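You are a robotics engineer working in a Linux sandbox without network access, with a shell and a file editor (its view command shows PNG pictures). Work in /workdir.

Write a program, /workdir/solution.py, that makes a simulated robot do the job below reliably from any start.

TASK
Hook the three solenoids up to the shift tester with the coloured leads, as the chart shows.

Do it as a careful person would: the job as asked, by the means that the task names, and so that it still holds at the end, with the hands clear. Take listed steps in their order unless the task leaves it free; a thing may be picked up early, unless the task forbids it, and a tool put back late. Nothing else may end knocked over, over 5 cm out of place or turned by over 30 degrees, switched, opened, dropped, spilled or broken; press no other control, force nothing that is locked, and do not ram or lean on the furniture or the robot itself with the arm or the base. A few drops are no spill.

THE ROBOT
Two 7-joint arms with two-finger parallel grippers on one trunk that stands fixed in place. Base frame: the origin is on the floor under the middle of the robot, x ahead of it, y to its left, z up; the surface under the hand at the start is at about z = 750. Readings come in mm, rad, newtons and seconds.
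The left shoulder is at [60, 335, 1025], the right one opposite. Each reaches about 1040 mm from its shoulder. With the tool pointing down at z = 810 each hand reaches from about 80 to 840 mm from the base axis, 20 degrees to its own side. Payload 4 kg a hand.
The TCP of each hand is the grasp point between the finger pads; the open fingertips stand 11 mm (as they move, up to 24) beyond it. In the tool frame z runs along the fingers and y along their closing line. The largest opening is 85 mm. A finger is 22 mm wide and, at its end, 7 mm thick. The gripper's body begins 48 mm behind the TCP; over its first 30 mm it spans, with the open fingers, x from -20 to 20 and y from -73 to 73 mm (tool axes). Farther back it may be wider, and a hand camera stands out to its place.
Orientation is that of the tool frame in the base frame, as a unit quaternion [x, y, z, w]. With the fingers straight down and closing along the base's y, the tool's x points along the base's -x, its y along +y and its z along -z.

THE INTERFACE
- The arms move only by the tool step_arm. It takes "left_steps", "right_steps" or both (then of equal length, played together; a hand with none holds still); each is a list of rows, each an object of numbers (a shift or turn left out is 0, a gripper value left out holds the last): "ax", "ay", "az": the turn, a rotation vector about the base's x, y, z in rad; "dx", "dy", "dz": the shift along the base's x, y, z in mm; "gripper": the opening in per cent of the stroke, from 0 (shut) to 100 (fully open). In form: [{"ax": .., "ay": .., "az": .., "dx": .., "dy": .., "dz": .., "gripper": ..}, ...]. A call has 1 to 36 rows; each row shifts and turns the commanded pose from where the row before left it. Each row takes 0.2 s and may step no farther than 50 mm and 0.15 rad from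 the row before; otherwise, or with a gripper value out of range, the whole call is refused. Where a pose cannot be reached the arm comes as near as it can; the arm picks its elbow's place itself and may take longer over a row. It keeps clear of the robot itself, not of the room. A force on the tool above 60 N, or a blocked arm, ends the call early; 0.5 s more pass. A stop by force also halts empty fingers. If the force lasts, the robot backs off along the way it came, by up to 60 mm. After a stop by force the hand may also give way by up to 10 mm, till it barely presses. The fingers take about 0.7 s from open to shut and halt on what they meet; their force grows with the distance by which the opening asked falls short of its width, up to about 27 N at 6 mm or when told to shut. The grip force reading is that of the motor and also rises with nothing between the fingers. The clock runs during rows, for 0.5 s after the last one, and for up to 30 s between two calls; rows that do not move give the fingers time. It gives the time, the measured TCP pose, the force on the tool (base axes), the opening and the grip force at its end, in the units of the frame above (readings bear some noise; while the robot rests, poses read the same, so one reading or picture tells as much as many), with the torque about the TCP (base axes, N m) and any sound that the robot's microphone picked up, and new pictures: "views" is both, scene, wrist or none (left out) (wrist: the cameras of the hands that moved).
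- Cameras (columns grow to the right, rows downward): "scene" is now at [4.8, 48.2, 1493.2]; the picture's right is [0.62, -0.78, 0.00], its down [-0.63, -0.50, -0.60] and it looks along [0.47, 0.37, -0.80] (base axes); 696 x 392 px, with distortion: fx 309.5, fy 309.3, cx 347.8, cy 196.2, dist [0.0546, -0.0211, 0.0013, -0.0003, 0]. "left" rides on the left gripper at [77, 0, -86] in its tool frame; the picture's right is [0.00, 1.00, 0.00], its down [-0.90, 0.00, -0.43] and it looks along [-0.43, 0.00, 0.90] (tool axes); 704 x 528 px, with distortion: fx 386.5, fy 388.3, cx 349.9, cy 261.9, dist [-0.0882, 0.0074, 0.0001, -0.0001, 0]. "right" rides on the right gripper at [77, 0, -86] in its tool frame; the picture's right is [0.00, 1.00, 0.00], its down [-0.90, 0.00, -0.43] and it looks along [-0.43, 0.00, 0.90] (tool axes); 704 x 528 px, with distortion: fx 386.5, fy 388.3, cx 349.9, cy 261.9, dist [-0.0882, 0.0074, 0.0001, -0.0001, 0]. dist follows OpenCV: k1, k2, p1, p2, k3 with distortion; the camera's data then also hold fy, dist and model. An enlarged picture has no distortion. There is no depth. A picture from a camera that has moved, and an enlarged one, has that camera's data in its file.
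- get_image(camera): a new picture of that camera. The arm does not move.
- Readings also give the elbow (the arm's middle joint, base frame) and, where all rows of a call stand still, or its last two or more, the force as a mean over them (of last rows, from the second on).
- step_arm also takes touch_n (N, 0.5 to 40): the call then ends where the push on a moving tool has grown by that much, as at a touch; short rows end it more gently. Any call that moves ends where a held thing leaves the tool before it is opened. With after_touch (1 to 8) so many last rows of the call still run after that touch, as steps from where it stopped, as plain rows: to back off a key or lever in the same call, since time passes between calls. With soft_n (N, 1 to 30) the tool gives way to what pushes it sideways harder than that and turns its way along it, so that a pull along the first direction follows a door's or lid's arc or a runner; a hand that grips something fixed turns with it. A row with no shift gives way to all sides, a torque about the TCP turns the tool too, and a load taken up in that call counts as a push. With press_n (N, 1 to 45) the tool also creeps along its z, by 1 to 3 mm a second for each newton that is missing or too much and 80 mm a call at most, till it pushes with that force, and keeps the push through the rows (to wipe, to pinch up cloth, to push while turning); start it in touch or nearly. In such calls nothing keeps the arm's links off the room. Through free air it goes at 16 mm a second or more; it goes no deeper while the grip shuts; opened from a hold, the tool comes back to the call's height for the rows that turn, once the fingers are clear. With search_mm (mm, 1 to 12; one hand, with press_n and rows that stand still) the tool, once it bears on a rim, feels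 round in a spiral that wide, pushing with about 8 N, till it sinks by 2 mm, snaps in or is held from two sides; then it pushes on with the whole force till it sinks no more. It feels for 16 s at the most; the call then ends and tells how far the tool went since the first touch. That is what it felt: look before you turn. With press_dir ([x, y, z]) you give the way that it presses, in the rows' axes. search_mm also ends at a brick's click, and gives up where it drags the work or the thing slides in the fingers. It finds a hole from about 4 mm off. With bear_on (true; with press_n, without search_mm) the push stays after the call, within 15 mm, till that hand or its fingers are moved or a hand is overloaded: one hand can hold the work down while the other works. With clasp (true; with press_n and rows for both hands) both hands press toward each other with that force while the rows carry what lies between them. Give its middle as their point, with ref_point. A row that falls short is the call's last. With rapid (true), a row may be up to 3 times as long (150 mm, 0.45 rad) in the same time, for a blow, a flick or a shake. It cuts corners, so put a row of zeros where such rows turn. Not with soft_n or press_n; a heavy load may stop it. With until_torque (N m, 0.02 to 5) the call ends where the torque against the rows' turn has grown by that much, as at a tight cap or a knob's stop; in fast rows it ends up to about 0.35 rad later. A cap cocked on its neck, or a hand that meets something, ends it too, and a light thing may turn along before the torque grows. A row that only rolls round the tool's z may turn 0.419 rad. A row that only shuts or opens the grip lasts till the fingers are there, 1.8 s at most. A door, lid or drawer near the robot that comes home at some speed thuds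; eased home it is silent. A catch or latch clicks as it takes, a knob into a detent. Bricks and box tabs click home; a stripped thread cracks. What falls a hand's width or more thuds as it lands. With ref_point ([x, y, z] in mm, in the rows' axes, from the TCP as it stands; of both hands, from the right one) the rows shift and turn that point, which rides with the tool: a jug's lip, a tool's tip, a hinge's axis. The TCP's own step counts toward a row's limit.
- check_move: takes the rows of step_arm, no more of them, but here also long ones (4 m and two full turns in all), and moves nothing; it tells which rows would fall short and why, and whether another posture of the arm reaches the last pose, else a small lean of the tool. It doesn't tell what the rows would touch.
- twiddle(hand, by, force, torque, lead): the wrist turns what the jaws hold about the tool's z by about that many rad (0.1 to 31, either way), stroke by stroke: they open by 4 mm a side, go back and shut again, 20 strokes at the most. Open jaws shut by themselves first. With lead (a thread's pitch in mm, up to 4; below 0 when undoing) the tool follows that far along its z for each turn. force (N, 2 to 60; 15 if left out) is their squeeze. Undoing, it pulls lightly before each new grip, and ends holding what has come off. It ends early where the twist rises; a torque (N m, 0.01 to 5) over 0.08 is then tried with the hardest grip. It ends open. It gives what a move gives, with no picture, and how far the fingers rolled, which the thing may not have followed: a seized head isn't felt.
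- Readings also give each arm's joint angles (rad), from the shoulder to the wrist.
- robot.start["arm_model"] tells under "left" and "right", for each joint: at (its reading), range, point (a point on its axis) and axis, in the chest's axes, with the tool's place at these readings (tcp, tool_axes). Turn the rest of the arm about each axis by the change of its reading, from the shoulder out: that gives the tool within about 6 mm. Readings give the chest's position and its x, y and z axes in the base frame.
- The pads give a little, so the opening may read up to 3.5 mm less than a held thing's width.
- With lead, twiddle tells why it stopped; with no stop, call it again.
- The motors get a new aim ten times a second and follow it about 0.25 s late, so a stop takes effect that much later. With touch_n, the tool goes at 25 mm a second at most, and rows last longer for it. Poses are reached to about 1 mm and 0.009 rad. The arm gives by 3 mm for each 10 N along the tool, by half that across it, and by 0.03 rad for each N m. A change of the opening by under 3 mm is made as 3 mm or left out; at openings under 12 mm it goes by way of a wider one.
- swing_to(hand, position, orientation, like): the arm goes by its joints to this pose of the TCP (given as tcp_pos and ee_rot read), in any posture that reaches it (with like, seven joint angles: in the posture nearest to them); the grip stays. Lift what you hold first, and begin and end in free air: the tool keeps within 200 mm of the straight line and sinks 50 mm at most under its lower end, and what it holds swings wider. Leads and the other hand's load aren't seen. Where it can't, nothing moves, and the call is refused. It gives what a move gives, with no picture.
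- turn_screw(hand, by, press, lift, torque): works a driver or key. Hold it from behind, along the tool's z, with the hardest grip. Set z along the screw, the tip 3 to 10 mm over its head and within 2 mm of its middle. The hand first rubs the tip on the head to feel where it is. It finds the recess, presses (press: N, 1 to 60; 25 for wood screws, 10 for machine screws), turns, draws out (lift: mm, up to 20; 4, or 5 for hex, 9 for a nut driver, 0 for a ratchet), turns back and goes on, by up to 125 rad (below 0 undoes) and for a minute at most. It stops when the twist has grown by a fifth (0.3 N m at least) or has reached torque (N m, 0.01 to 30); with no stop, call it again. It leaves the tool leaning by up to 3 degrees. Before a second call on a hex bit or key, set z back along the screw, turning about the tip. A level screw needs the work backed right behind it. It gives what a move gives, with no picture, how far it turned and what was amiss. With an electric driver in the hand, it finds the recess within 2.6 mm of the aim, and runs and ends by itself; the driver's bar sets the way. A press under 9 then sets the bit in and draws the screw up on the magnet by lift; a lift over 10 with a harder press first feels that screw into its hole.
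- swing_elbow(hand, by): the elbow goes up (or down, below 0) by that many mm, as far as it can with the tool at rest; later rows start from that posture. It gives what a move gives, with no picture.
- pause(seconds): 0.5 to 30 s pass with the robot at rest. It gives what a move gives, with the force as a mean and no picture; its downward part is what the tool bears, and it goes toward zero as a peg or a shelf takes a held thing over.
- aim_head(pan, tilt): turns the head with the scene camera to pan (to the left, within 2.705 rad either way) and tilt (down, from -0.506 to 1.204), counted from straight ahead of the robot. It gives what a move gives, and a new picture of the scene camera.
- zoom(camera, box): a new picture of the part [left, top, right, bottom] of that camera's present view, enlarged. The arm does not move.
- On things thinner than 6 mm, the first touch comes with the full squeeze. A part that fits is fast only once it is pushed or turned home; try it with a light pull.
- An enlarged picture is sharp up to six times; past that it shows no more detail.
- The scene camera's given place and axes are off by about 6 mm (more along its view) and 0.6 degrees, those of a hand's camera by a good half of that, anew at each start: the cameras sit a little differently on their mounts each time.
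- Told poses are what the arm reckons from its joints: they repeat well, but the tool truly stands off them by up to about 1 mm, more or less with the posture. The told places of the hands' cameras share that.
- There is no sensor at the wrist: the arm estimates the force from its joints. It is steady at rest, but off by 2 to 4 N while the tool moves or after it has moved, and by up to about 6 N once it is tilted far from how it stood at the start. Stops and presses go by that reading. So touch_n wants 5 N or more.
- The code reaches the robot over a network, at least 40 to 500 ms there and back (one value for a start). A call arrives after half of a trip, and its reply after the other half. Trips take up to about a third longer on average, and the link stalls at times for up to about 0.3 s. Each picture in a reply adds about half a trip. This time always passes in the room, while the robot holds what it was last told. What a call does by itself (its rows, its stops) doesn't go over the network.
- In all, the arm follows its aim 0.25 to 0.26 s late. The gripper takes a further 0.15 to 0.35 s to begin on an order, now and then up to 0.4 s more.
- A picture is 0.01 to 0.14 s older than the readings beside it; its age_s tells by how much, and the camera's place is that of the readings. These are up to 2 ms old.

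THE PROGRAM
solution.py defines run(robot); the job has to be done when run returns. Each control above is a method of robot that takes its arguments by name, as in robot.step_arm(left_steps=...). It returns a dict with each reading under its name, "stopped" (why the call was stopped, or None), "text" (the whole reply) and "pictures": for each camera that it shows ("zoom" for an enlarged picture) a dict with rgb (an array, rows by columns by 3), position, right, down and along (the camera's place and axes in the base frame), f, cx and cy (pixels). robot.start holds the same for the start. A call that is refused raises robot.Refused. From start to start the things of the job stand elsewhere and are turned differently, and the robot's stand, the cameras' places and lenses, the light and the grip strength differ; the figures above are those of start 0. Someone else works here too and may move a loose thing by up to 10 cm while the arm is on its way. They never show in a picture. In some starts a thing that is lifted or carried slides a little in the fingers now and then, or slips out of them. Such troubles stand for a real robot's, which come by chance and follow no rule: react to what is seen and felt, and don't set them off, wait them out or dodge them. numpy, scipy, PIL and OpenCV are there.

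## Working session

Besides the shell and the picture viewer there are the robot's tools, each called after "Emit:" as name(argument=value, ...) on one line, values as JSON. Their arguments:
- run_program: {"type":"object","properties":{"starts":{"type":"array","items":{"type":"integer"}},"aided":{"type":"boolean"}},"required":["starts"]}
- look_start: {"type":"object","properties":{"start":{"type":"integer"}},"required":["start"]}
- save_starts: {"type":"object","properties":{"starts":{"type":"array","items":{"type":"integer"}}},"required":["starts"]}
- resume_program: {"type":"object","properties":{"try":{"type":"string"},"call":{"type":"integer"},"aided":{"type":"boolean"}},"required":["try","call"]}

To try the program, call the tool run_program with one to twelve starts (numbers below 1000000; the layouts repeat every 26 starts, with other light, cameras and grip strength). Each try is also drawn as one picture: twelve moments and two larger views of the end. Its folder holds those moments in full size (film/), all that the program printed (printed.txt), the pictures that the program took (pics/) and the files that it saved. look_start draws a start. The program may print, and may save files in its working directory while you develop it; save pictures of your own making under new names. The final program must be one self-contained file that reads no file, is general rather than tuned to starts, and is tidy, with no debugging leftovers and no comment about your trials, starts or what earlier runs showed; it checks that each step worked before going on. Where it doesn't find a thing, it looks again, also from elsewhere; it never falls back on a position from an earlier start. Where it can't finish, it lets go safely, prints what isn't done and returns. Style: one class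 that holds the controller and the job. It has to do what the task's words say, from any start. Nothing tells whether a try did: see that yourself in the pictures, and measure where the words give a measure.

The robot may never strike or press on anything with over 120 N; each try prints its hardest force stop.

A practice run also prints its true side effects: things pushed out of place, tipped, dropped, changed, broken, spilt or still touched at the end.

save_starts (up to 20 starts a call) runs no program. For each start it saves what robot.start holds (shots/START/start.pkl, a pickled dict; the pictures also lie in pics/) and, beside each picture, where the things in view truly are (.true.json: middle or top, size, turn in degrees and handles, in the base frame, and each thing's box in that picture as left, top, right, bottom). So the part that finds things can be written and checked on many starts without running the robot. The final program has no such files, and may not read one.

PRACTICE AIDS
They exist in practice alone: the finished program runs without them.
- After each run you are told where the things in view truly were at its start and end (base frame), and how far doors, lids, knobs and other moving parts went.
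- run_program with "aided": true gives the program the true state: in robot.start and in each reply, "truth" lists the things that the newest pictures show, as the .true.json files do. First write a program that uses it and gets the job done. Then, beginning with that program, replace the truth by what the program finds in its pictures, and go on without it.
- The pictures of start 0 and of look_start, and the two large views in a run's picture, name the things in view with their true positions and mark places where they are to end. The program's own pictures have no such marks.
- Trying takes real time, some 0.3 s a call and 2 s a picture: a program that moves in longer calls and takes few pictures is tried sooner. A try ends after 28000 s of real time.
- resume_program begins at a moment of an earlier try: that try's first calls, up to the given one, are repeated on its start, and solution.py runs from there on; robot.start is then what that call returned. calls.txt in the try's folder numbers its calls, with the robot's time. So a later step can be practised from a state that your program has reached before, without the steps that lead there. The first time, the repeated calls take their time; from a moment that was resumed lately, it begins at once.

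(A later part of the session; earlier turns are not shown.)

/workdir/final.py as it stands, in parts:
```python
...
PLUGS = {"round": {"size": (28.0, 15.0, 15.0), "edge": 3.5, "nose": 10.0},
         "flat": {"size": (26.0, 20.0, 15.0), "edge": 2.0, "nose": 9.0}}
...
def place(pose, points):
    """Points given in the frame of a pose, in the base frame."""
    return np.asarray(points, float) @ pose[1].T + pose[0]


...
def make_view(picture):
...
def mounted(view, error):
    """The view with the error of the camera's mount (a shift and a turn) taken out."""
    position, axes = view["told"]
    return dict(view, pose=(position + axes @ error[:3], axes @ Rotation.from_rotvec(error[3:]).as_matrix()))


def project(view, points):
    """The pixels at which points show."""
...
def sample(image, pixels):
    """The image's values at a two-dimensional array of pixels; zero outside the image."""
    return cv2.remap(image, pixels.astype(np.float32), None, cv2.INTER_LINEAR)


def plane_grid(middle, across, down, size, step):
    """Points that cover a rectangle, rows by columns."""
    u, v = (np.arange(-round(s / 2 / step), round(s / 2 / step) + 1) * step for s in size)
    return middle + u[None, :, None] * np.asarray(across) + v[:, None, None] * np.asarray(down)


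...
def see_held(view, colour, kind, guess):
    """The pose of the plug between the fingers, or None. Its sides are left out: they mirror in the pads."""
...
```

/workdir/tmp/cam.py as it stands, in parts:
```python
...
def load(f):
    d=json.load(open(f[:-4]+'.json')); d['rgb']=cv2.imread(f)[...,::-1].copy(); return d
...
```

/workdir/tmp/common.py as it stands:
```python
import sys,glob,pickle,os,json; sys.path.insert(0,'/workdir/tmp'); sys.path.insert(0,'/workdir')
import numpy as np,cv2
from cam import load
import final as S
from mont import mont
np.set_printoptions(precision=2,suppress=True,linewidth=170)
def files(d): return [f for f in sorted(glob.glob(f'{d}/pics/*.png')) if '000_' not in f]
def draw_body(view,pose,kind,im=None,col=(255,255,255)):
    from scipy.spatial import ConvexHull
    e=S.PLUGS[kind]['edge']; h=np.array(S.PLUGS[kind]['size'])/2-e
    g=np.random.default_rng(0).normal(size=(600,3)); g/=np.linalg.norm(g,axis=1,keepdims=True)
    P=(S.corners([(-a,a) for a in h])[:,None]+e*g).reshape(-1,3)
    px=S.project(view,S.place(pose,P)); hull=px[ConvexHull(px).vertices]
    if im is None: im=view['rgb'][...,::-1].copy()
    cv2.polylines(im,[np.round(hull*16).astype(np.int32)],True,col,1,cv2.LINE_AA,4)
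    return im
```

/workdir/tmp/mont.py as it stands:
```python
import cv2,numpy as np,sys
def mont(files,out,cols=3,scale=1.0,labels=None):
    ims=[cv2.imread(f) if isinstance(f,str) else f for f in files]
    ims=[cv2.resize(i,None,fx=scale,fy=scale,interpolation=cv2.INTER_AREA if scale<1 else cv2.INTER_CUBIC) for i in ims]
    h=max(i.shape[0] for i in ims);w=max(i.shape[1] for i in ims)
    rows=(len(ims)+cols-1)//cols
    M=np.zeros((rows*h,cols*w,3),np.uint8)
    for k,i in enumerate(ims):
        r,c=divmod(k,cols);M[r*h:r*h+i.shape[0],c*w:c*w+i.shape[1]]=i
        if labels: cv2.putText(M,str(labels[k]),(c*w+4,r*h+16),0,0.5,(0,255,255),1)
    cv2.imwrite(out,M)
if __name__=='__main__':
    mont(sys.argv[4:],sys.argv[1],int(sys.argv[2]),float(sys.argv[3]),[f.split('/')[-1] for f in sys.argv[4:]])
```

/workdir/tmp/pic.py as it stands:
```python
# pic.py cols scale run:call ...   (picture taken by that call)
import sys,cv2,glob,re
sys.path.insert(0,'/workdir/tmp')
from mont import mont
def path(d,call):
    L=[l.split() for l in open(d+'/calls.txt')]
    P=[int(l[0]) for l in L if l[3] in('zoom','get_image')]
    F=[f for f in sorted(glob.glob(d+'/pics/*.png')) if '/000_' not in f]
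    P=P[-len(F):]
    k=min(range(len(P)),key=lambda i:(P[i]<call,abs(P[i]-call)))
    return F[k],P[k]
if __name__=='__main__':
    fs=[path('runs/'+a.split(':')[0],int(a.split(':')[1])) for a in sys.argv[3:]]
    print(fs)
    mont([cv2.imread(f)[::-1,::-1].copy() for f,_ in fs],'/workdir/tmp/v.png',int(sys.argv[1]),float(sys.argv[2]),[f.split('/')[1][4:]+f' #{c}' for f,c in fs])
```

View /workdir/tmp/v.png

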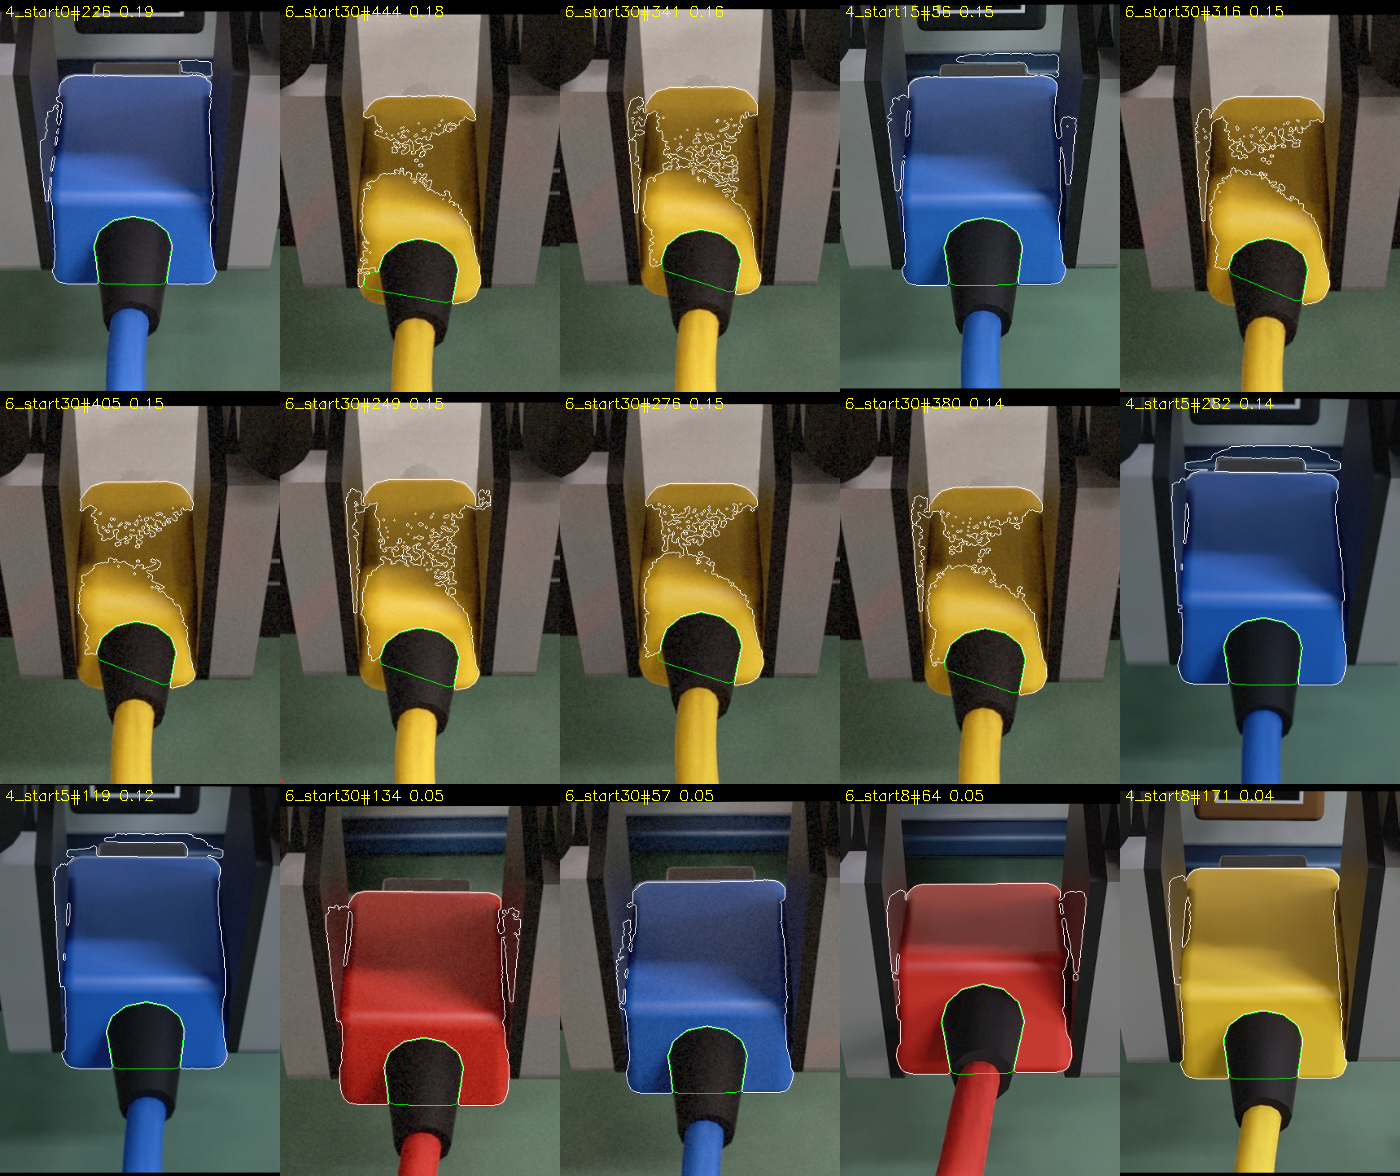

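```bash
cd /workdir && cat > tmp/t12.py <<'E'
from common import *
C=pickle.load(open('tmp/held.pkl','rb'))
_fp=S.fit_plug; last={}
def fp(camera,body,relief,kind,near,choices,spread):
    r=_fp(camera,body,relief,kind,near,choices,spread); last.update(r=r); return r
S.fit_plug=fp
out={}
for n,v,c,k,g in C:
    S.see_held(v,c,k,g); p=last['r'][0]; L,W,H=S.PLUGS[k]['size']
    G=S.plane_grid(S.place(p,[0,0,H/2]),p[1][:,0],p[1][:,1],(L-4,W-3),.25)
    G2=S.plane_grid(S.place(p,[-L/2,W/2-1.6,-1]),p[1][:,2],p[1][:,1],(8,1),.25)
    G3=S.plane_grid(S.place(p,[-L/2,-W/2+1.6,-1]),p[1][:,2],p[1][:,1],(8,1),.25)
    rgb=cv2.GaussianBlur(v['rgb'].astype('f4'),(0,0),1.5)
    px=np.concatenate([S.sample(rgb,S.project(v,x)).reshape(-1,3) for x in (G,G2,G3)])
    r,gg,b=px.T; 
    if c=='yellow': q=[(gg-b)/(r-b),gg/r,(gg-10)/(b+1),r]
    elif c=='red': q=[(gg-b)/(r-b),(r-8)/(gg+1),(r-8)/(b+1),r]
    else: q=[(gg-r)/(b-r),(b-8)/(gg+1),(b-8)/(r+1),b]
    out.setdefault((c,n.split('#')[0]),[]).append(np.array(q))
for k in sorted(out):
    Q=np.concatenate(out[k],axis=1); print(k,*[np.percentile(q,[2,50,98]).round(2) for q in Q])
E
python3 tmp/t12.py; ls shots | wc -l
```

```text
('blue', '014_start0') [0.07 0.22 0.73] [0.6  1.98 3.28] [ 0.54  3.16 12.27] [ 16.77  67.28 166.95]
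('blue', '014_start11') [0.1  0.22 0.3 ] [1.13 1.85 2.67] [ 1.4   2.95 11.13] [ 16.06  51.22 148.51]
('blue', '014_start15') [0.09 0.27 0.4 ] [0.72 1.93 3.07] [ 0.83  3.53 14.03] [ 16.39  64.73 155.77]
('blue', '014_start17') [0.1  0.26 0.3 ] [1.17 2.07 3.08] [ 1.52  3.96 13.88] [ 15.88  58.98 143.39]
('blue', '014_start20') [0.12 0.28 0.32] [1.15 1.86 2.88] [ 1.54  3.62 13.36] [ 16.11  52.64 129.35]
('blue', '014_start22') [0.09 0.25 0.3 ] [1.18 2.12 3.23] [ 1.46  4.4  15.77] [ 15.04  54.58 136.21]
('blue', '014_start5') [0.09 0.26 0.46] [0.65 2.16 3.43] [ 0.72  4.58 18.24] [ 14.5   55.85 149.35]
('blue', '014_start8') [0.18 0.23 0.28] [1.86 2.02 3.  ] [ 2.94  3.34 14.29] [ 35.99  63.69 130.27]
('blue', '016_start0') [0.1  0.23 0.29] [1.75 2.01 3.05] [ 2.41  3.51 11.78] [ 25.23  79.17 182.51]
('blue', '016_start17') [0.09 0.25 0.31] [1.14 2.09 3.01] [ 1.55  4.07 13.85] [ 15.42  59.12 160.65]
('blue', '016_start28') [0.1  0.25 0.28] [1.24 2.2  3.14] [ 1.51  4.42 13.82] [ 16.6   60.35 158.13]
('blue', '016_start29') [0.12 0.25 0.32] [1.08 1.72 2.58] [1.44 2.7  9.96] [ 15.9   56.67 153.52]
('blue', '016_start30') [0.06 0.21 0.29] [1.07 1.82 2.8 ] [1.18 2.63 9.44] [ 16.4   52.18 133.61]
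('blue', '016_start5') [0.09 0.26 0.29] [1.41 2.36 3.37] [ 2.01  5.33 18.81] [ 16.94  56.08 149.05]
('blue', '016_start8') [0.09 0.23 0.29] [1.15 2.24 3.23] [ 1.46  4.42 14.59] [ 15.97  56.87 139.71]
('red', '014_start0') [0.   0.03 0.07] [ 1.91  4.27 12.6 ] [ 2.04  5.04 16.13] [ 22.46  74.61 158.25]
('red', '014_start11') [0.01 0.05 0.11] [ 1.83  4.54 13.49] [ 2.06  5.9  19.44] [ 20.67  63.81 153.83]
('red', '014_start15') [0.01 0.05 0.08] [ 1.89  3.88 10.48] [ 2.05  4.68 14.27] [ 23.89  69.93 160.61]
('red', '014_start17') [-0.01  0.03  0.29] [ 1.08  5.09 13.06] [ 1.18  6.2  16.33] [ 18.41  50.78 172.4 ]
('red', '014_start20') [-0.    0.06  0.11] [ 1.64  4.17 10.94] [ 1.76  5.51 15.28] [ 17.97  66.53 155.91]
('red', '014_start22') [-0.    0.03  0.06] [ 1.4   3.98 11.71] [ 1.47  4.59 14.52] [ 14.51  61.3  138.42]
('red', '014_start5') [-0.01  0.01  0.03] [ 1.5   3.86 11.2 ] [ 1.49  3.96 14.37] [ 14.6   53.8  129.29]
('red', '014_start8') [0.01 0.03 0.05] [ 3.41  4.05 10.95] [ 3.93  4.69 13.68] [ 47.91  81.91 148.8 ]
('red', '016_start0') [0.   0.04 0.06] [ 2.02  4.44 11.44] [ 2.2  5.2 15. ] [ 26.62  82.23 180.52]
('red', '016_start17') [0.   0.04 0.08] [ 2.11  4.47 11.4 ] [ 2.29  5.47 15.21] [ 21.84  70.03 161.37]
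('red', '016_start28') [0.   0.03 0.06] [ 1.96  4.54 11.37] [ 2.07  5.23 15.04] [ 22.3   69.14 149.89]
('red', '016_start29') [0.01 0.07 0.13] [ 2.05  4.35 11.76] [ 2.47  6.08 18.25] [ 24.64  80.78 184.29]
('red', '016_start30') [-0.    0.05  0.1 ] [ 1.93  5.16 13.56] [ 2.05  6.76 19.16] [ 20.15  70.32 158.96]
('red', '016_start5') [-0.01  0.01  0.03] [ 1.72  3.91 11.36] [ 1.72  4.02 14.01] [ 16.75  54.82 138.05]
('red', '016_start8') [0.   0.04 0.06] [ 2.2   4.12 12.05] [ 2.38  4.83 14.64] [ 23.85  72.12 143.15]
('yellow', '014_start0') [0.61 0.62 0.72] [0.65 0.69 0.76] [3.03 3.51 8.21] [ 79.54 130.4  206.31]
('yellow', '014_start11') [0.48 0.59 0.7 ] [0.51 0.63 0.76] [ 1.52  4.85 11.52] [ 35.43  93.13 186.53]
('yellow', '014_start15') [0.61 0.69 0.81] [0.63 0.74 0.85] [ 1.98  4.55 10.3 ] [ 36.49  96.38 186.78]
('yellow', '014_start17') [0.54 0.67 0.79] [0.56 0.7  0.94] [ 1.2   5.12 11.02] [ 34.14  81.15 231.46]
('yellow', '014_start20') [0.55 0.68 0.79] [0.58 0.72 0.83] [ 1.46  4.79 10.45] [ 30.84  90.34 184.81]
('yellow', '014_start22') [0.56 0.68 0.79] [0.59 0.73 0.85] [ 1.36  3.97 10.76] [ 26.54  80.84 163.97]
('yellow', '014_start5') [0.62 0.72 0.83] [0.64 0.76 0.86] [ 1.48  3.87 10.21] [ 27.62  82.88 172.02]
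('yellow', '014_start8') [0.53 0.64 0.72] [0.56 0.68 0.81] [ 1.37  4.26 10.27] [ 35.25 100.93 180.46]
('yellow', '016_start0') [0.55 0.62 0.76] [0.59 0.68 0.8 ] [1.89 3.87 9.18] [ 47.69 120.07 235.36]
('yellow', '016_start17') [0.57 0.67 0.77] [0.59 0.71 0.82] [ 1.68  4.38 10.55] [ 35.67 105.52 205.25]
('yellow', '016_start28') [0.58 0.67 0.77] [0.6  0.72 0.81] [ 1.78  4.23 10.25] [ 37.18  98.51 194.33]
('yellow', '016_start29') [0.53 0.62 0.75] [0.55 0.67 0.8 ] [ 1.84  4.81 10.89] [ 40.72 108.58 225.88]
('yellow', '016_start30') [0.46 0.59 0.69] [0.49 0.63 0.84] [ 1.1   5.37 12.27] [ 35.42  86.27 199.78]
('yellow', '016_start5') [0.62 0.72 0.83] [0.64 0.77 0.87] [ 1.57  3.93 10.5 ] [ 28.07  80.5  171.53]
('yellow', '016_start8') [0.53 0.64 0.73] [0.56 0.68 0.81] [ 1.5   4.39 11.15] [ 35.45  89.66 166.47]
26
```

```bash
cd /workdir && cat > tmp/t13.py <<'E'
from common import *
from pic import path
for d in sorted(glob.glob('runs/016_*')+glob.glob('runs/014_*')):
    o=[]
    for call in (4,6,22):
        rgb=load(path(d,call)[0])['rgb'].astype('f4'); g=rgb.mean(2); m=(g>np.percentile(g,85))&(rgb.max(2)<250)
        w=np.median(rgb[m],axis=0); o.append((w.round(),(w/w[1]).round(2)))
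    st=glob.glob(d+'/state_*.pkl')
    if st:
        st=pickle.load(open(st[0],'rb')); u=st['units']['flat']; v=S.mounted(S.make_view(load(path(d,14)[0])),st['mount'])
        px=S.sample(cv2.GaussianBlur(v['rgb'].astype('f4'),(0,0),1),S.project(v,S.plane_grid(S.place(u,[6,-45,10]),[1,0,0],[0,1,0],(6,16),.5))).reshape(-1,3)
        r,g,b=px.T; a=np.percentile((g-b)/(r-b),[2,50,98]); r,g,b=(px/o[2][1]).T; o.append((a,np.percentile((g-b)/(r-b),[2,50,98])))
    print(d[5:],*[f'{a} {b} |' for a,b in o])
E
python3 tmp/t13.py
```

```text
014_start0 [212. 203. 202.] [1.04 1.   1.  ] | [167. 160. 158.] [1.04 1.   0.99] | [235. 225. 225.] [1.04 1.   1.  ] | [0.35 0.36 0.56] [0.37 0.39 0.6 ] |
014_start11 [241. 223. 213.] [1.08 1.   0.96] | [169. 154. 143.] [1.1  1.   0.93] | [221. 206. 197.] [1.07 1.   0.96] | [0.35 0.37 0.64] [0.38 0.39 0.71] |
014_start15 [219. 218. 215.] [1.   1.   0.99] | [173. 177. 173.] [0.98 1.   0.98] | [208. 208. 205.] [1.   1.   0.99] | [0.41 0.42 0.63] [0.4  0.42 0.63] |
014_start17 [225. 223. 220.] [1.01 1.   0.99] | [168. 168. 161.] [1.   1.   0.96] | [239. 238. 235.] [1.   1.   0.99] | [0.39 0.41 0.73] [0.38 0.41 0.73] |
014_start20 [226. 230. 224.] [0.98 1.   0.97] | [173. 176. 163.] [0.98 1.   0.93] | [234. 240. 235.] [0.98 1.   0.98] | [0.42 0.44 0.62] [0.4  0.42 0.6 ] |
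014_start22 [195. 195. 195.] [1. 1. 1.] | [146. 150. 149.] [0.97 1.   0.99] | [197. 198. 199.] [0.99 1.   1.01] | [0.39 0.41 0.66] [0.39 0.41 0.66] |
014_start5 [191. 197. 203.] [0.97 1.   1.03] | [133. 143. 149.] [0.93 1.   1.04] | [209. 217. 223.] [0.96 1.   1.03] | [0.4  0.42 0.78] [0.39 0.41 0.73] |
014_start8 [229. 226. 229.] [1.01 1.   1.01] | [165. 163. 162.] [1.01 1.   0.99] | [235. 232. 236.] [1.01 1.   1.02] | [0.36 0.37 0.56] [0.38 0.39 0.58] |
016_start0 [212. 203. 202.] [1.04 1.   1.  ] | [168. 161. 158.] [1.04 1.   0.98] | [236. 227. 227.] [1.04 1.   1.  ] | [0.35 0.36 0.59] [0.37 0.39 0.63] |
016_start17 [225. 223. 220.] [1.01 1.   0.99] | [168. 168. 161.] [1.   1.   0.96] | [239. 238. 235.] [1.   1.   0.99] | [0.39 0.41 0.56] [0.38 0.4  0.56] |
016_start27 [233. 219. 206.] [1.06 1.   0.94] | [155. 148. 134.] [1.05 1.   0.91] | [239. 227. 215.] [1.05 1.   0.95] |
016_start28 [212. 212. 211.] [1. 1. 1.] | [170. 172. 170.] [0.99 1.   0.99] | [246. 247. 246.] [1. 1. 1.] | [0.38 0.4  0.67] [0.38 0.4  0.67] |
016_start29 [220. 210. 194.] [1.05 1.   0.92] | [218. 206. 187.] [1.06 1.   0.91] | [nan nan nan] [nan nan nan] | [0.38 0.39 0.57] [nan nan nan] |
016_start30 [224. 208. 199.] [1.08 1.   0.96] | [176. 162. 149.] [1.09 1.   0.92] | [240. 224. 216.] [1.07 1.   0.96] | [0.34 0.37 0.65] [0.37 0.39 0.73] |
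016_start5 [191. 197. 203.] [0.97 1.   1.03] | [127. 136. 141.] [0.93 1.   1.04] | [209. 217. 223.] [0.96 1.   1.03] | [0.4  0.42 0.76] [0.39 0.41 0.71] |
016_start8 [229. 225. 228.] [1.02 1.   1.01] | [165. 163. 162.] [1.01 1.   0.99] | [234. 231. 235.] [1.01 1.   1.02] | [0.36 0.37 0.59] [0.37 0.38 0.61] |
numpy/_core/fromnumeric.py:3860: RuntimeWarning: Mean of empty slice.
  return _methods._mean(a, axis=axis, dtype=dtype,
numpy/_core/_methods.py:136: RuntimeWarning: invalid value encountered in divide
  ret = um.true_divide(
```

```bash
cd /workdir && grep -n -A1 "> look_closely" runs/016_start0/log.txt | grep -v '^--' | paste - - | cut -c1-110 | head -40; grep -n -E "< look_closely|zoom" runs/016_start0/log.txt | grep -B1 look_closely | grep -v '^--' | paste - - | cut -c1-200
```

```text
120:  > look_closely (blue, flat) 	121-    #45 102s p[535.3, 200.1, 899.4] F[0.6, -0.9, 2.5] w85.0/0.0 
231:  > look_closely (blue, round) 	232-    #101 176s p[549.0, 575.7, 898.2] F[0.2, 0.0, 0.6] w85.0/0.1 
243:  > look_closely (yellow, flat) 	244-    #103 180s p[564.8, 202.0, 898.2] F[0.2, 0.2, 1.1] w85.0/0.0 
319:  > look_closely (blue, round) 	320-    #143 236s p[548.4, 576.8, 898.3] F[0.4, -1.4, -0.5] w85.0/0.0 
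331:  > look_closely (yellow, round) 	332-    #145 238s p[584.2, 547.6, 898.8] F[0.2, 0.3, 0.5] w85.0/0.1 
362:  > look_closely (blue, round) 	363-    #159 263s p[547.9, 576.3, 898.6] F[-0.2, -1.0, 0.0] w85.0/0.0 
374:  > look_closely (yellow, round) 	375-    #161 266s p[586.9, 547.3, 899.0] F[-0.5, -0.2, 0.6] w85.0/0.0 
405:  > look_closely (blue, round) 	406-    #175 290s p[548.2, 576.0, 898.3] F[0.3, -0.6, 1.3] w85.0/0.0 
417:  > look_closely (red, flat) 	418-    #177 295s p[559.2, 332.5, 898.3] F[0.7, 1.3, 0.8] w85.0/0.0 
429:  > look_closely (red, round) 	430-    #179 302s p[550.8, 696.6, 898.1] F[1.8, -0.8, 0.9] w85.0/0.1 
511:  > look_closely (blue, round) 	512-    #225 375s p[532.4, 575.2, 897.9] F[-0.4, -1.0, 0.6] w85.0/0.1 
523:  > look_closely (blue, round) 	524-    #227 377s p[530.3, 575.4, 899.1] F[-0.1, -1.4, 1.6] w85.0/0.0 
570:  > look_closely (blue, round) 	571-    #253 438s p[496.6, 542.8, 898.0] F[0.5, -0.9, 0.9] w85.0/0.1 
652:  > look_closely (yellow, round) 	653-    #299 507s p[581.7, 546.3, 898.7] F[0.5, 0.2, 1.5] w85.0/0.1 
679:  > look_closely (red, flat) 	680-    #313 534s p[559.9, 324.7, 898.5] F[1.3, 0.0, 1.1] w85.0/0.1 
691:  > look_closely (yellow, round) 	692-    #315 540s p[555.6, 545.5, 898.3] F[0.5, -0.3, 1.6] w85.0/0.1 
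766:  > look_closely (red, flat) 	767-    #354 591s p[551.3, 329.5, 901.3] F[-0.3, -0.2, 1.7] w85.0/0.1 
871:  > look_closely (red, flat) 	872-    #414 715s p[483.6, 431.5, 899.2] F[1.2, -0.6, 2.3] w85.0/0.1 
883:  > look_closely (red, flat) 	884-    #416 717s p[485.0, 431.6, 898.3] F[0.9, -1.4, 1.3] w85.0/0.0 
959:  > look_closely (red, flat) 	960-    #458 807s p[490.9, 589.2, 897.9] F[0.9, -0.9, 1.4] w85.0/0.1 
122:    #46 zoom 	129:  < look_closely view <[534.1, 170.3, 758.2] ypr[-1.542, 0.0, 0.0]> crowd 0
233:    #102 zoom 	240:  < look_closely view <[575.3, 590.8, 758.2] ypr[0.42, 0.0, 0.0]> crowd 8
245:    #104 zoom 	252:  < look_closely view <[573.7, 175.1, 758.2] ypr[-1.282, 0.0, 0.0]> crowd 0
321:    #144 zoom 	328:  < look_closely view <[575.4, 591.0, 758.2] ypr[0.42, 0.0, 0.0]> crowd 8
333:    #146 zoom 	340:  < look_closely view <[600.4, 576.6, 758.2] ypr[1.06, 0.0, 0.0]> crowd 3
364:    #160 zoom 	371:  < look_closely view <[575.7, 590.9, 758.2] ypr[0.44, 0.0, 0.0]> crowd 9
376:    #162 zoom 	383:  < look_closely view <[600.5, 576.8, 758.2] ypr[1.06, 0.0, 0.0]> crowd 4
407:    #176 zoom 	414:  < look_closely view <[575.6, 591.7, 758.2] ypr[0.44, 0.0, 0.0]> crowd 8
419:    #178 zoom 	426:  < look_closely view <[568.4, 305.4, 758.2] ypr[-1.222, 0.0, 0.0]> crowd 9
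431:    #180 zoom 	438:  < look_closely view <[541.6, 727.6, 758.2] ypr[1.82, 0.0, 0.0]> crowd 0
513:    #226 zoom 	520:  < look_closely None <[553.6, 595.4, 758.2] ypr[0.72, 0.0, 0.0]> crowd 9
525:    #228 zoom 	532:  < look_closely None <[553.6, 595.4, 758.2] ypr[0.72, 0.0, 0.0]> crowd 9
572:    #254 zoom 	579:  < look_closely view <[522.8, 560.2, 758.2] ypr[0.5, 0.0, 0.0]> crowd 0
654:    #300 zoom 	661:  < look_closely view <[597.8, 575.0, 758.2] ypr[0.98, 0.0, 0.0]> crowd 2
681:    #314 zoom 	688:  < look_closely view <[568.9, 298.0, 758.2] ypr[-1.362, 0.0, 0.0]> crowd 9
693:    #316 zoom 	700:  < look_closely view <[569.9, 576.0, 758.2] ypr[1.08, 0.0, 0.0]> crowd 4
768:    #355 zoom 	775:  < look_closely None <[563.7, 301.1, 760.7] ypr[-1.162, -0.0, -1.571]> crowd 14
873:    #415 zoom 	880:  < look_closely None <[505.8, 409.9, 758.2] ypr[-0.802, 0.0, 0.0]> crowd 8
885:    #417 zoom 	892:  < look_closely None <[505.8, 409.9, 758.2] ypr[-0.802, 0.0, 0.0]> crowd 8
961:    #459 zoom 	968:  < look_closely view <[513.5, 568.7, 758.2] ypr[-0.762, 0.0, 0.0]> crowd 0
```

```bash
cd /workdir && python3 tmp/pic.py 4 0.6 016_start0:{46,102,146,162,178,226,254,300,314,316,355,415}
```

```text
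[('runs/016_start0/pics/059_zoom.png', 46), ('runs/016_start0/pics/124_zoom.png', 102), ('runs/016_start0/pics/173_zoom.png', 146), ('runs/016_start0/pics/191_zoom.png', 162), ('runs/016_start0/pics/209_zoom.png', 178), ('runs/016_start0/pics/261_zoom.png', 226), ('runs/016_start0/pics/292_zoom.png', 254), ('runs/016_start0/pics/340_zoom.png', 300), ('runs/016_start0/pics/355_zoom.png', 314), ('runs/016_start0/pics/358_zoom.png', 316), ('runs/016_start0/pics/398_zoom.png', 355), ('runs/016_start0/pics/462_zoom.png', 415)]
```

View /workdir/tmp/v.png

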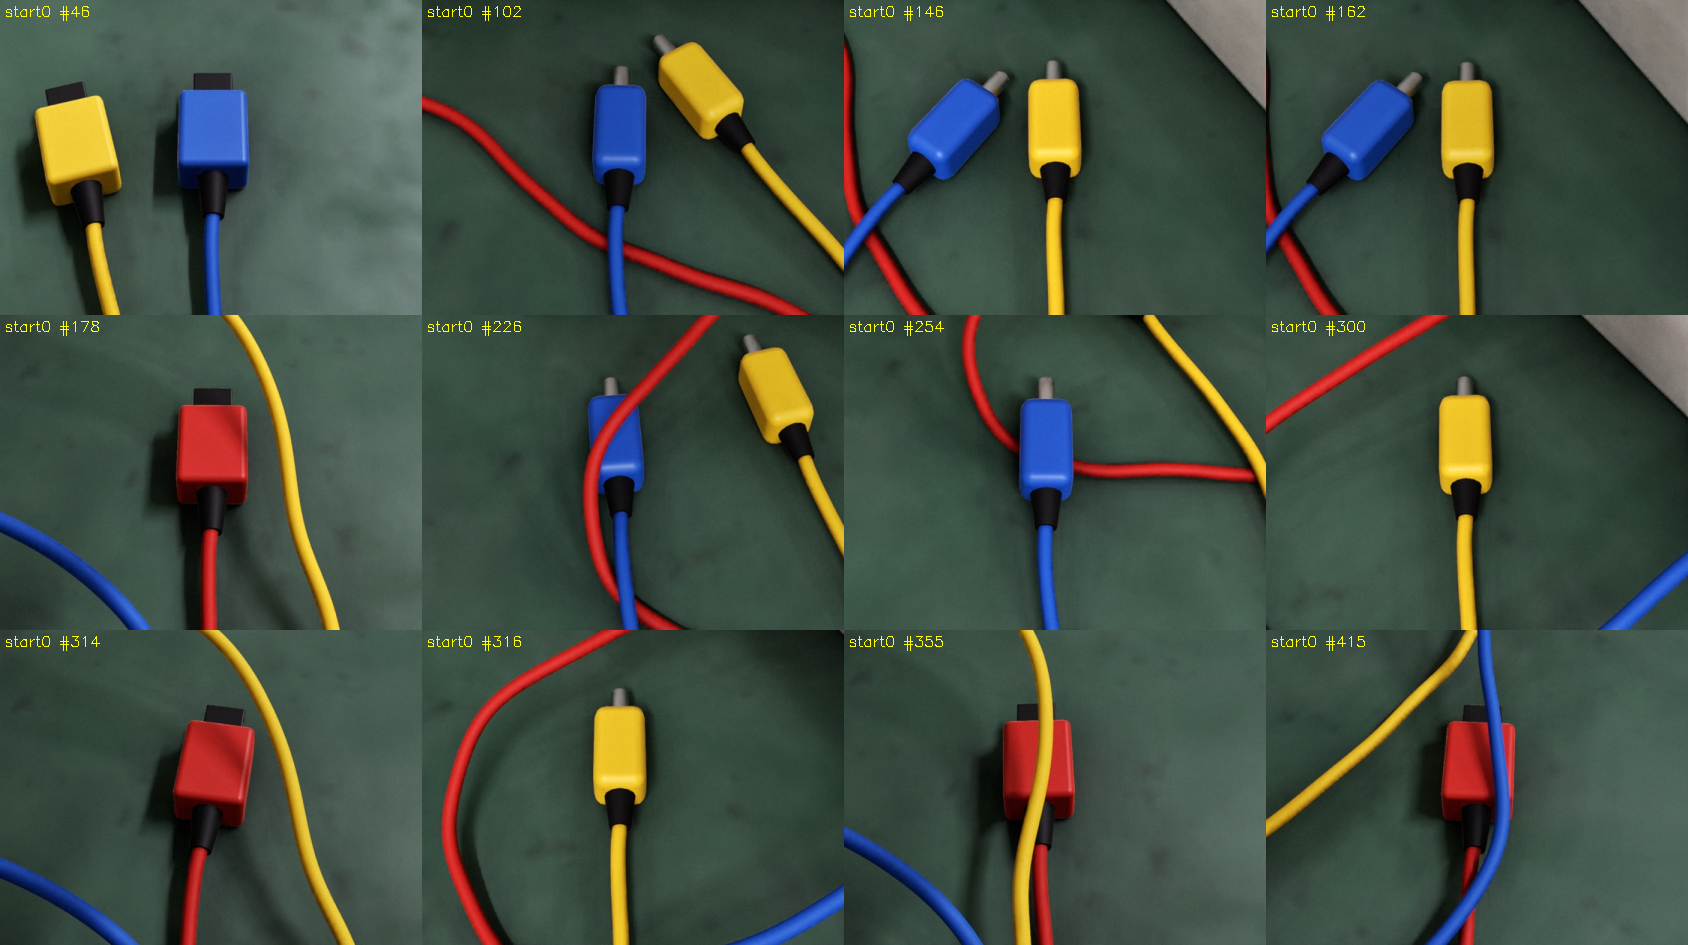

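```bash
cd /workdir && sed -n 130,215p runs/016_start0/log.txt | grep -v "  T [ry]" | cut -c1-170
```

```text
  > plug_in (blue, flat) 25.00 <[534.1, 170.3, 758.2] ypr[-1.542, 0.0, 0.0]>
    > take <[533.9, 177.3, 783.2] ypr[1.6, 0.26, -3.142]> 20.00 
      #47 104s p[533.4, 177.3, 898.3] F[0.7, -0.3, 1.6] w30.1/0.0 
      #48 105s p[534.4, 177.1, 847.7] F[1.3, 0.6, 0.2] w30.1/0.0 
      #49 108s p[533.7, 177.2, 794.0] F[1.2, -0.9, 1.7] w30.1/0.0 
      #50 110s p[533.6, 177.4, 783.1] F[1.4, -0.4, 1.7] w30.1/0.1 
      #51 111s p[533.7, 177.5, 783.3] F[1.5, -0.5, 1.9] w19.9/27.1 
    < take True 
    #52 114s p[534.2, 177.3, 840.4] F[-0.4, 0.5, 1.4] w19.9/27.4 
    #53 122s p[562.2, 360.9, 840.5] F[0.4, -1.6, 0.6] w19.9/26.3 
    #54 124s p[587.3, 360.8, 840.2] F[1.1, 0.5, -0.2] w19.9/26.8 
    #55 126s p[587.7, 360.5, 824.3] F[0.9, 1.2, 0.8] w19.9/27.2 
    > take_aim (blue, flat) <[-0.3, 0.0, 26.1] ypr[3.142, -0.26, 3.142]> 
      #56 zoom 
      T blue round-pin plug [574.0, 590.0, 757.0] -64.0 90 
      T blue flat connector [592.0, 361.0, 798.0] -90.0 90
        fit <[0.3, 0.9, -0.2] ypr[0.0, -0.005, -0.0]> 0.03
      < see_held <[595.0, 361.6, 798.9] ypr[0.001, -0.006, 0.006]> 
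      #57 zoom 
      T blue round-pin plug [574.0, 590.0, 757.0] -64.0 90 
      T blue flat connector [592.0, 361.0, 799.0] -90.0 90
      socket 0.93 [0.   0.02 0.2 ]
    < take_aim (<[660.7, 360.7, 798.9] ypr[-0.002, 0.0, 0.0]>, <[-0.5, 0.9, 26.4] ypr[3.142, -0.255, 3.142]>) 
    > push_home <[660.7, 360.7, 798.9] ypr[-0.002, 0.0, 0.0]> flat <[-0.5, 0.9, 26.4] ypr[3.142, -0.255, 3.142]> (0, 0) 
      #58 128s p[623.6, 359.8, 824.5] F[-0.9, -0.1, 0.1] w19.9/26.9 
      #59 129s p[628.5, 360.3, 824.2] F[0.6, -0.9, 0.7] w19.9/26.9 
      #60 130s p[629.2, 359.3, 824.3] F[0.1, -0.2, 1.3] w19.9/26.5 
      #61 131s p[630.9, 358.9, 824.1] F[-0.3, -0.7, 1.0] w19.9/26.9 
      #62 132s p[632.0, 360.0, 824.1] F[-0.2, -0.4, 1.1] w19.9/27.4 
      #63 132s p[632.4, 359.6, 824.1] F[-2.8, -0.2, 1.8] w19.9/27.3 
      #64 133s p[632.5, 359.6, 824.2] F[-6.3, 0.3, 2.8] w19.9/26.2 
      #65 134s p[632.5, 359.7, 824.5] F[-7.9, -0.1, 3.1] w19.9/26.7 
      #66 135s p[632.5, 359.7, 824.5] F[-10.6, 0.1, 4.0] w19.9/27.1 
      #67 136s p[632.6, 359.8, 824.6] F[-14.1, 0.3, 4.5] w19.9/26.7 
      #68 136s p[632.7, 359.7, 824.7] F[-16.8, 0.8, 5.4] w19.9/27.0 
      #69 137s p[632.8, 359.7, 824.8] F[-19.1, 0.6, 4.6] w19.9/26.4 
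      #70 138s p[633.0, 359.8, 824.9] F[-23.6, -0.3, 5.3] w19.9/26.2 
      #71 139s p[633.0, 359.9, 825.0] F[-25.3, -0.8, 5.6] w19.9/26.4 
      #72 140s p[633.4, 359.8, 824.8] F[-28.3, -0.5, 6.7] w19.9/26.9 
      #73 140s p[632.6, 359.7, 824.3] F[-1.8, -1.1, -1.9] w19.9/27.0 
    < push_home False 
    #74 142s p[589.5, 360.1, 826.9] F[1.1, -0.6, 0.7] w19.9/26.8 
    > take_aim (blue, flat) <[-0.5, 0.9, 26.4] ypr[3.142, -0.255, 3.142]> 
      #75 zoom 
      T blue round-pin plug [574.0, 590.0, 757.0] -65.0 90 
      T blue flat connector [594.0, 360.0, 801.0] -90.0 90
        fit <[-0.1, -0.1, 0.1] ypr[0.0, 0.0, 0.0]> 0.027
      < see_held <[596.6, 360.9, 801.6] ypr[0.004, -0.004, -0.002]> 
      #76 zoom 
      T blue round-pin plug [574.0, 590.0, 757.0] -65.0 90 
      T blue flat connector [594.0, 360.0, 801.0] -90.0 90
      socket 0.93 [0.   0.22 0.03]
    < take_aim (<[660.7, 360.9, 798.7] ypr[-0.002, 0.0, 0.0]>, <[-0.4, 0.8, 26.3] ypr[-3.142, -0.255, -3.142]>) 
    > push_home <[660.7, 360.9, 798.7] ypr[-0.002, 0.0, 0.0]> flat <[-0.4, 0.8, 26.3] ypr[-3.142, -0.255, -3.142]> (0, 0) 
      #77 144s p[623.3, 359.7, 824.0] F[0.5, -0.2, 1.1] w19.9/27.3 
      #78 146s p[628.1, 360.2, 824.0] F[-0.1, -1.1, 0.5] w19.9/26.4 
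      #79 146s p[629.6, 360.3, 824.0] F[-0.6, -0.1, 1.0] w19.9/26.8 
      #80 147s p[631.2, 360.0, 823.8] F[0.0, 0.2, 0.6] w19.9/26.9 
      #81 148s p[632.4, 360.4, 824.0] F[-0.7, -0.1, 0.9] w19.9/26.7 
      #82 149s p[633.2, 360.5, 824.0] F[-3.3, 0.1, 1.4] w19.9/26.5 
      #83 150s p[634.2, 360.4, 824.0] F[-4.3, -0.1, 1.2] w19.9/27.1 
      #84 150s p[634.6, 360.4, 824.1] F[-6.0, 0.1, 1.5] w19.9/26.9 
      #85 151s p[635.0, 360.4, 824.1] F[-7.7, -0.3, 2.0] w19.9/26.7 
      #86 152s p[636.1, 360.3, 824.4] F[-9.8, 0.3, 3.2] w19.9/26.8 
      #87 153s p[636.5, 360.3, 824.4] F[-11.5, 0.7, 3.2] w19.9/26.6 
      #88 154s p[637.0, 360.5, 824.1] F[-13.9, 0.9, 3.5] w19.9/26.7 
      #89 154s p[637.8, 360.5, 824.4] F[-16.1, 0.3, 3.3] w19.9/27.0 
      #90 155s p[641.3, 360.3, 824.1] F[-9.2, -0.2, 1.6] w19.9/26.6  heard: snap
      #91 156s p[641.2, 360.4, 824.0] F[-2.5, -1.7, -1.7] w19.9/26.6 
    < push_home True 
```

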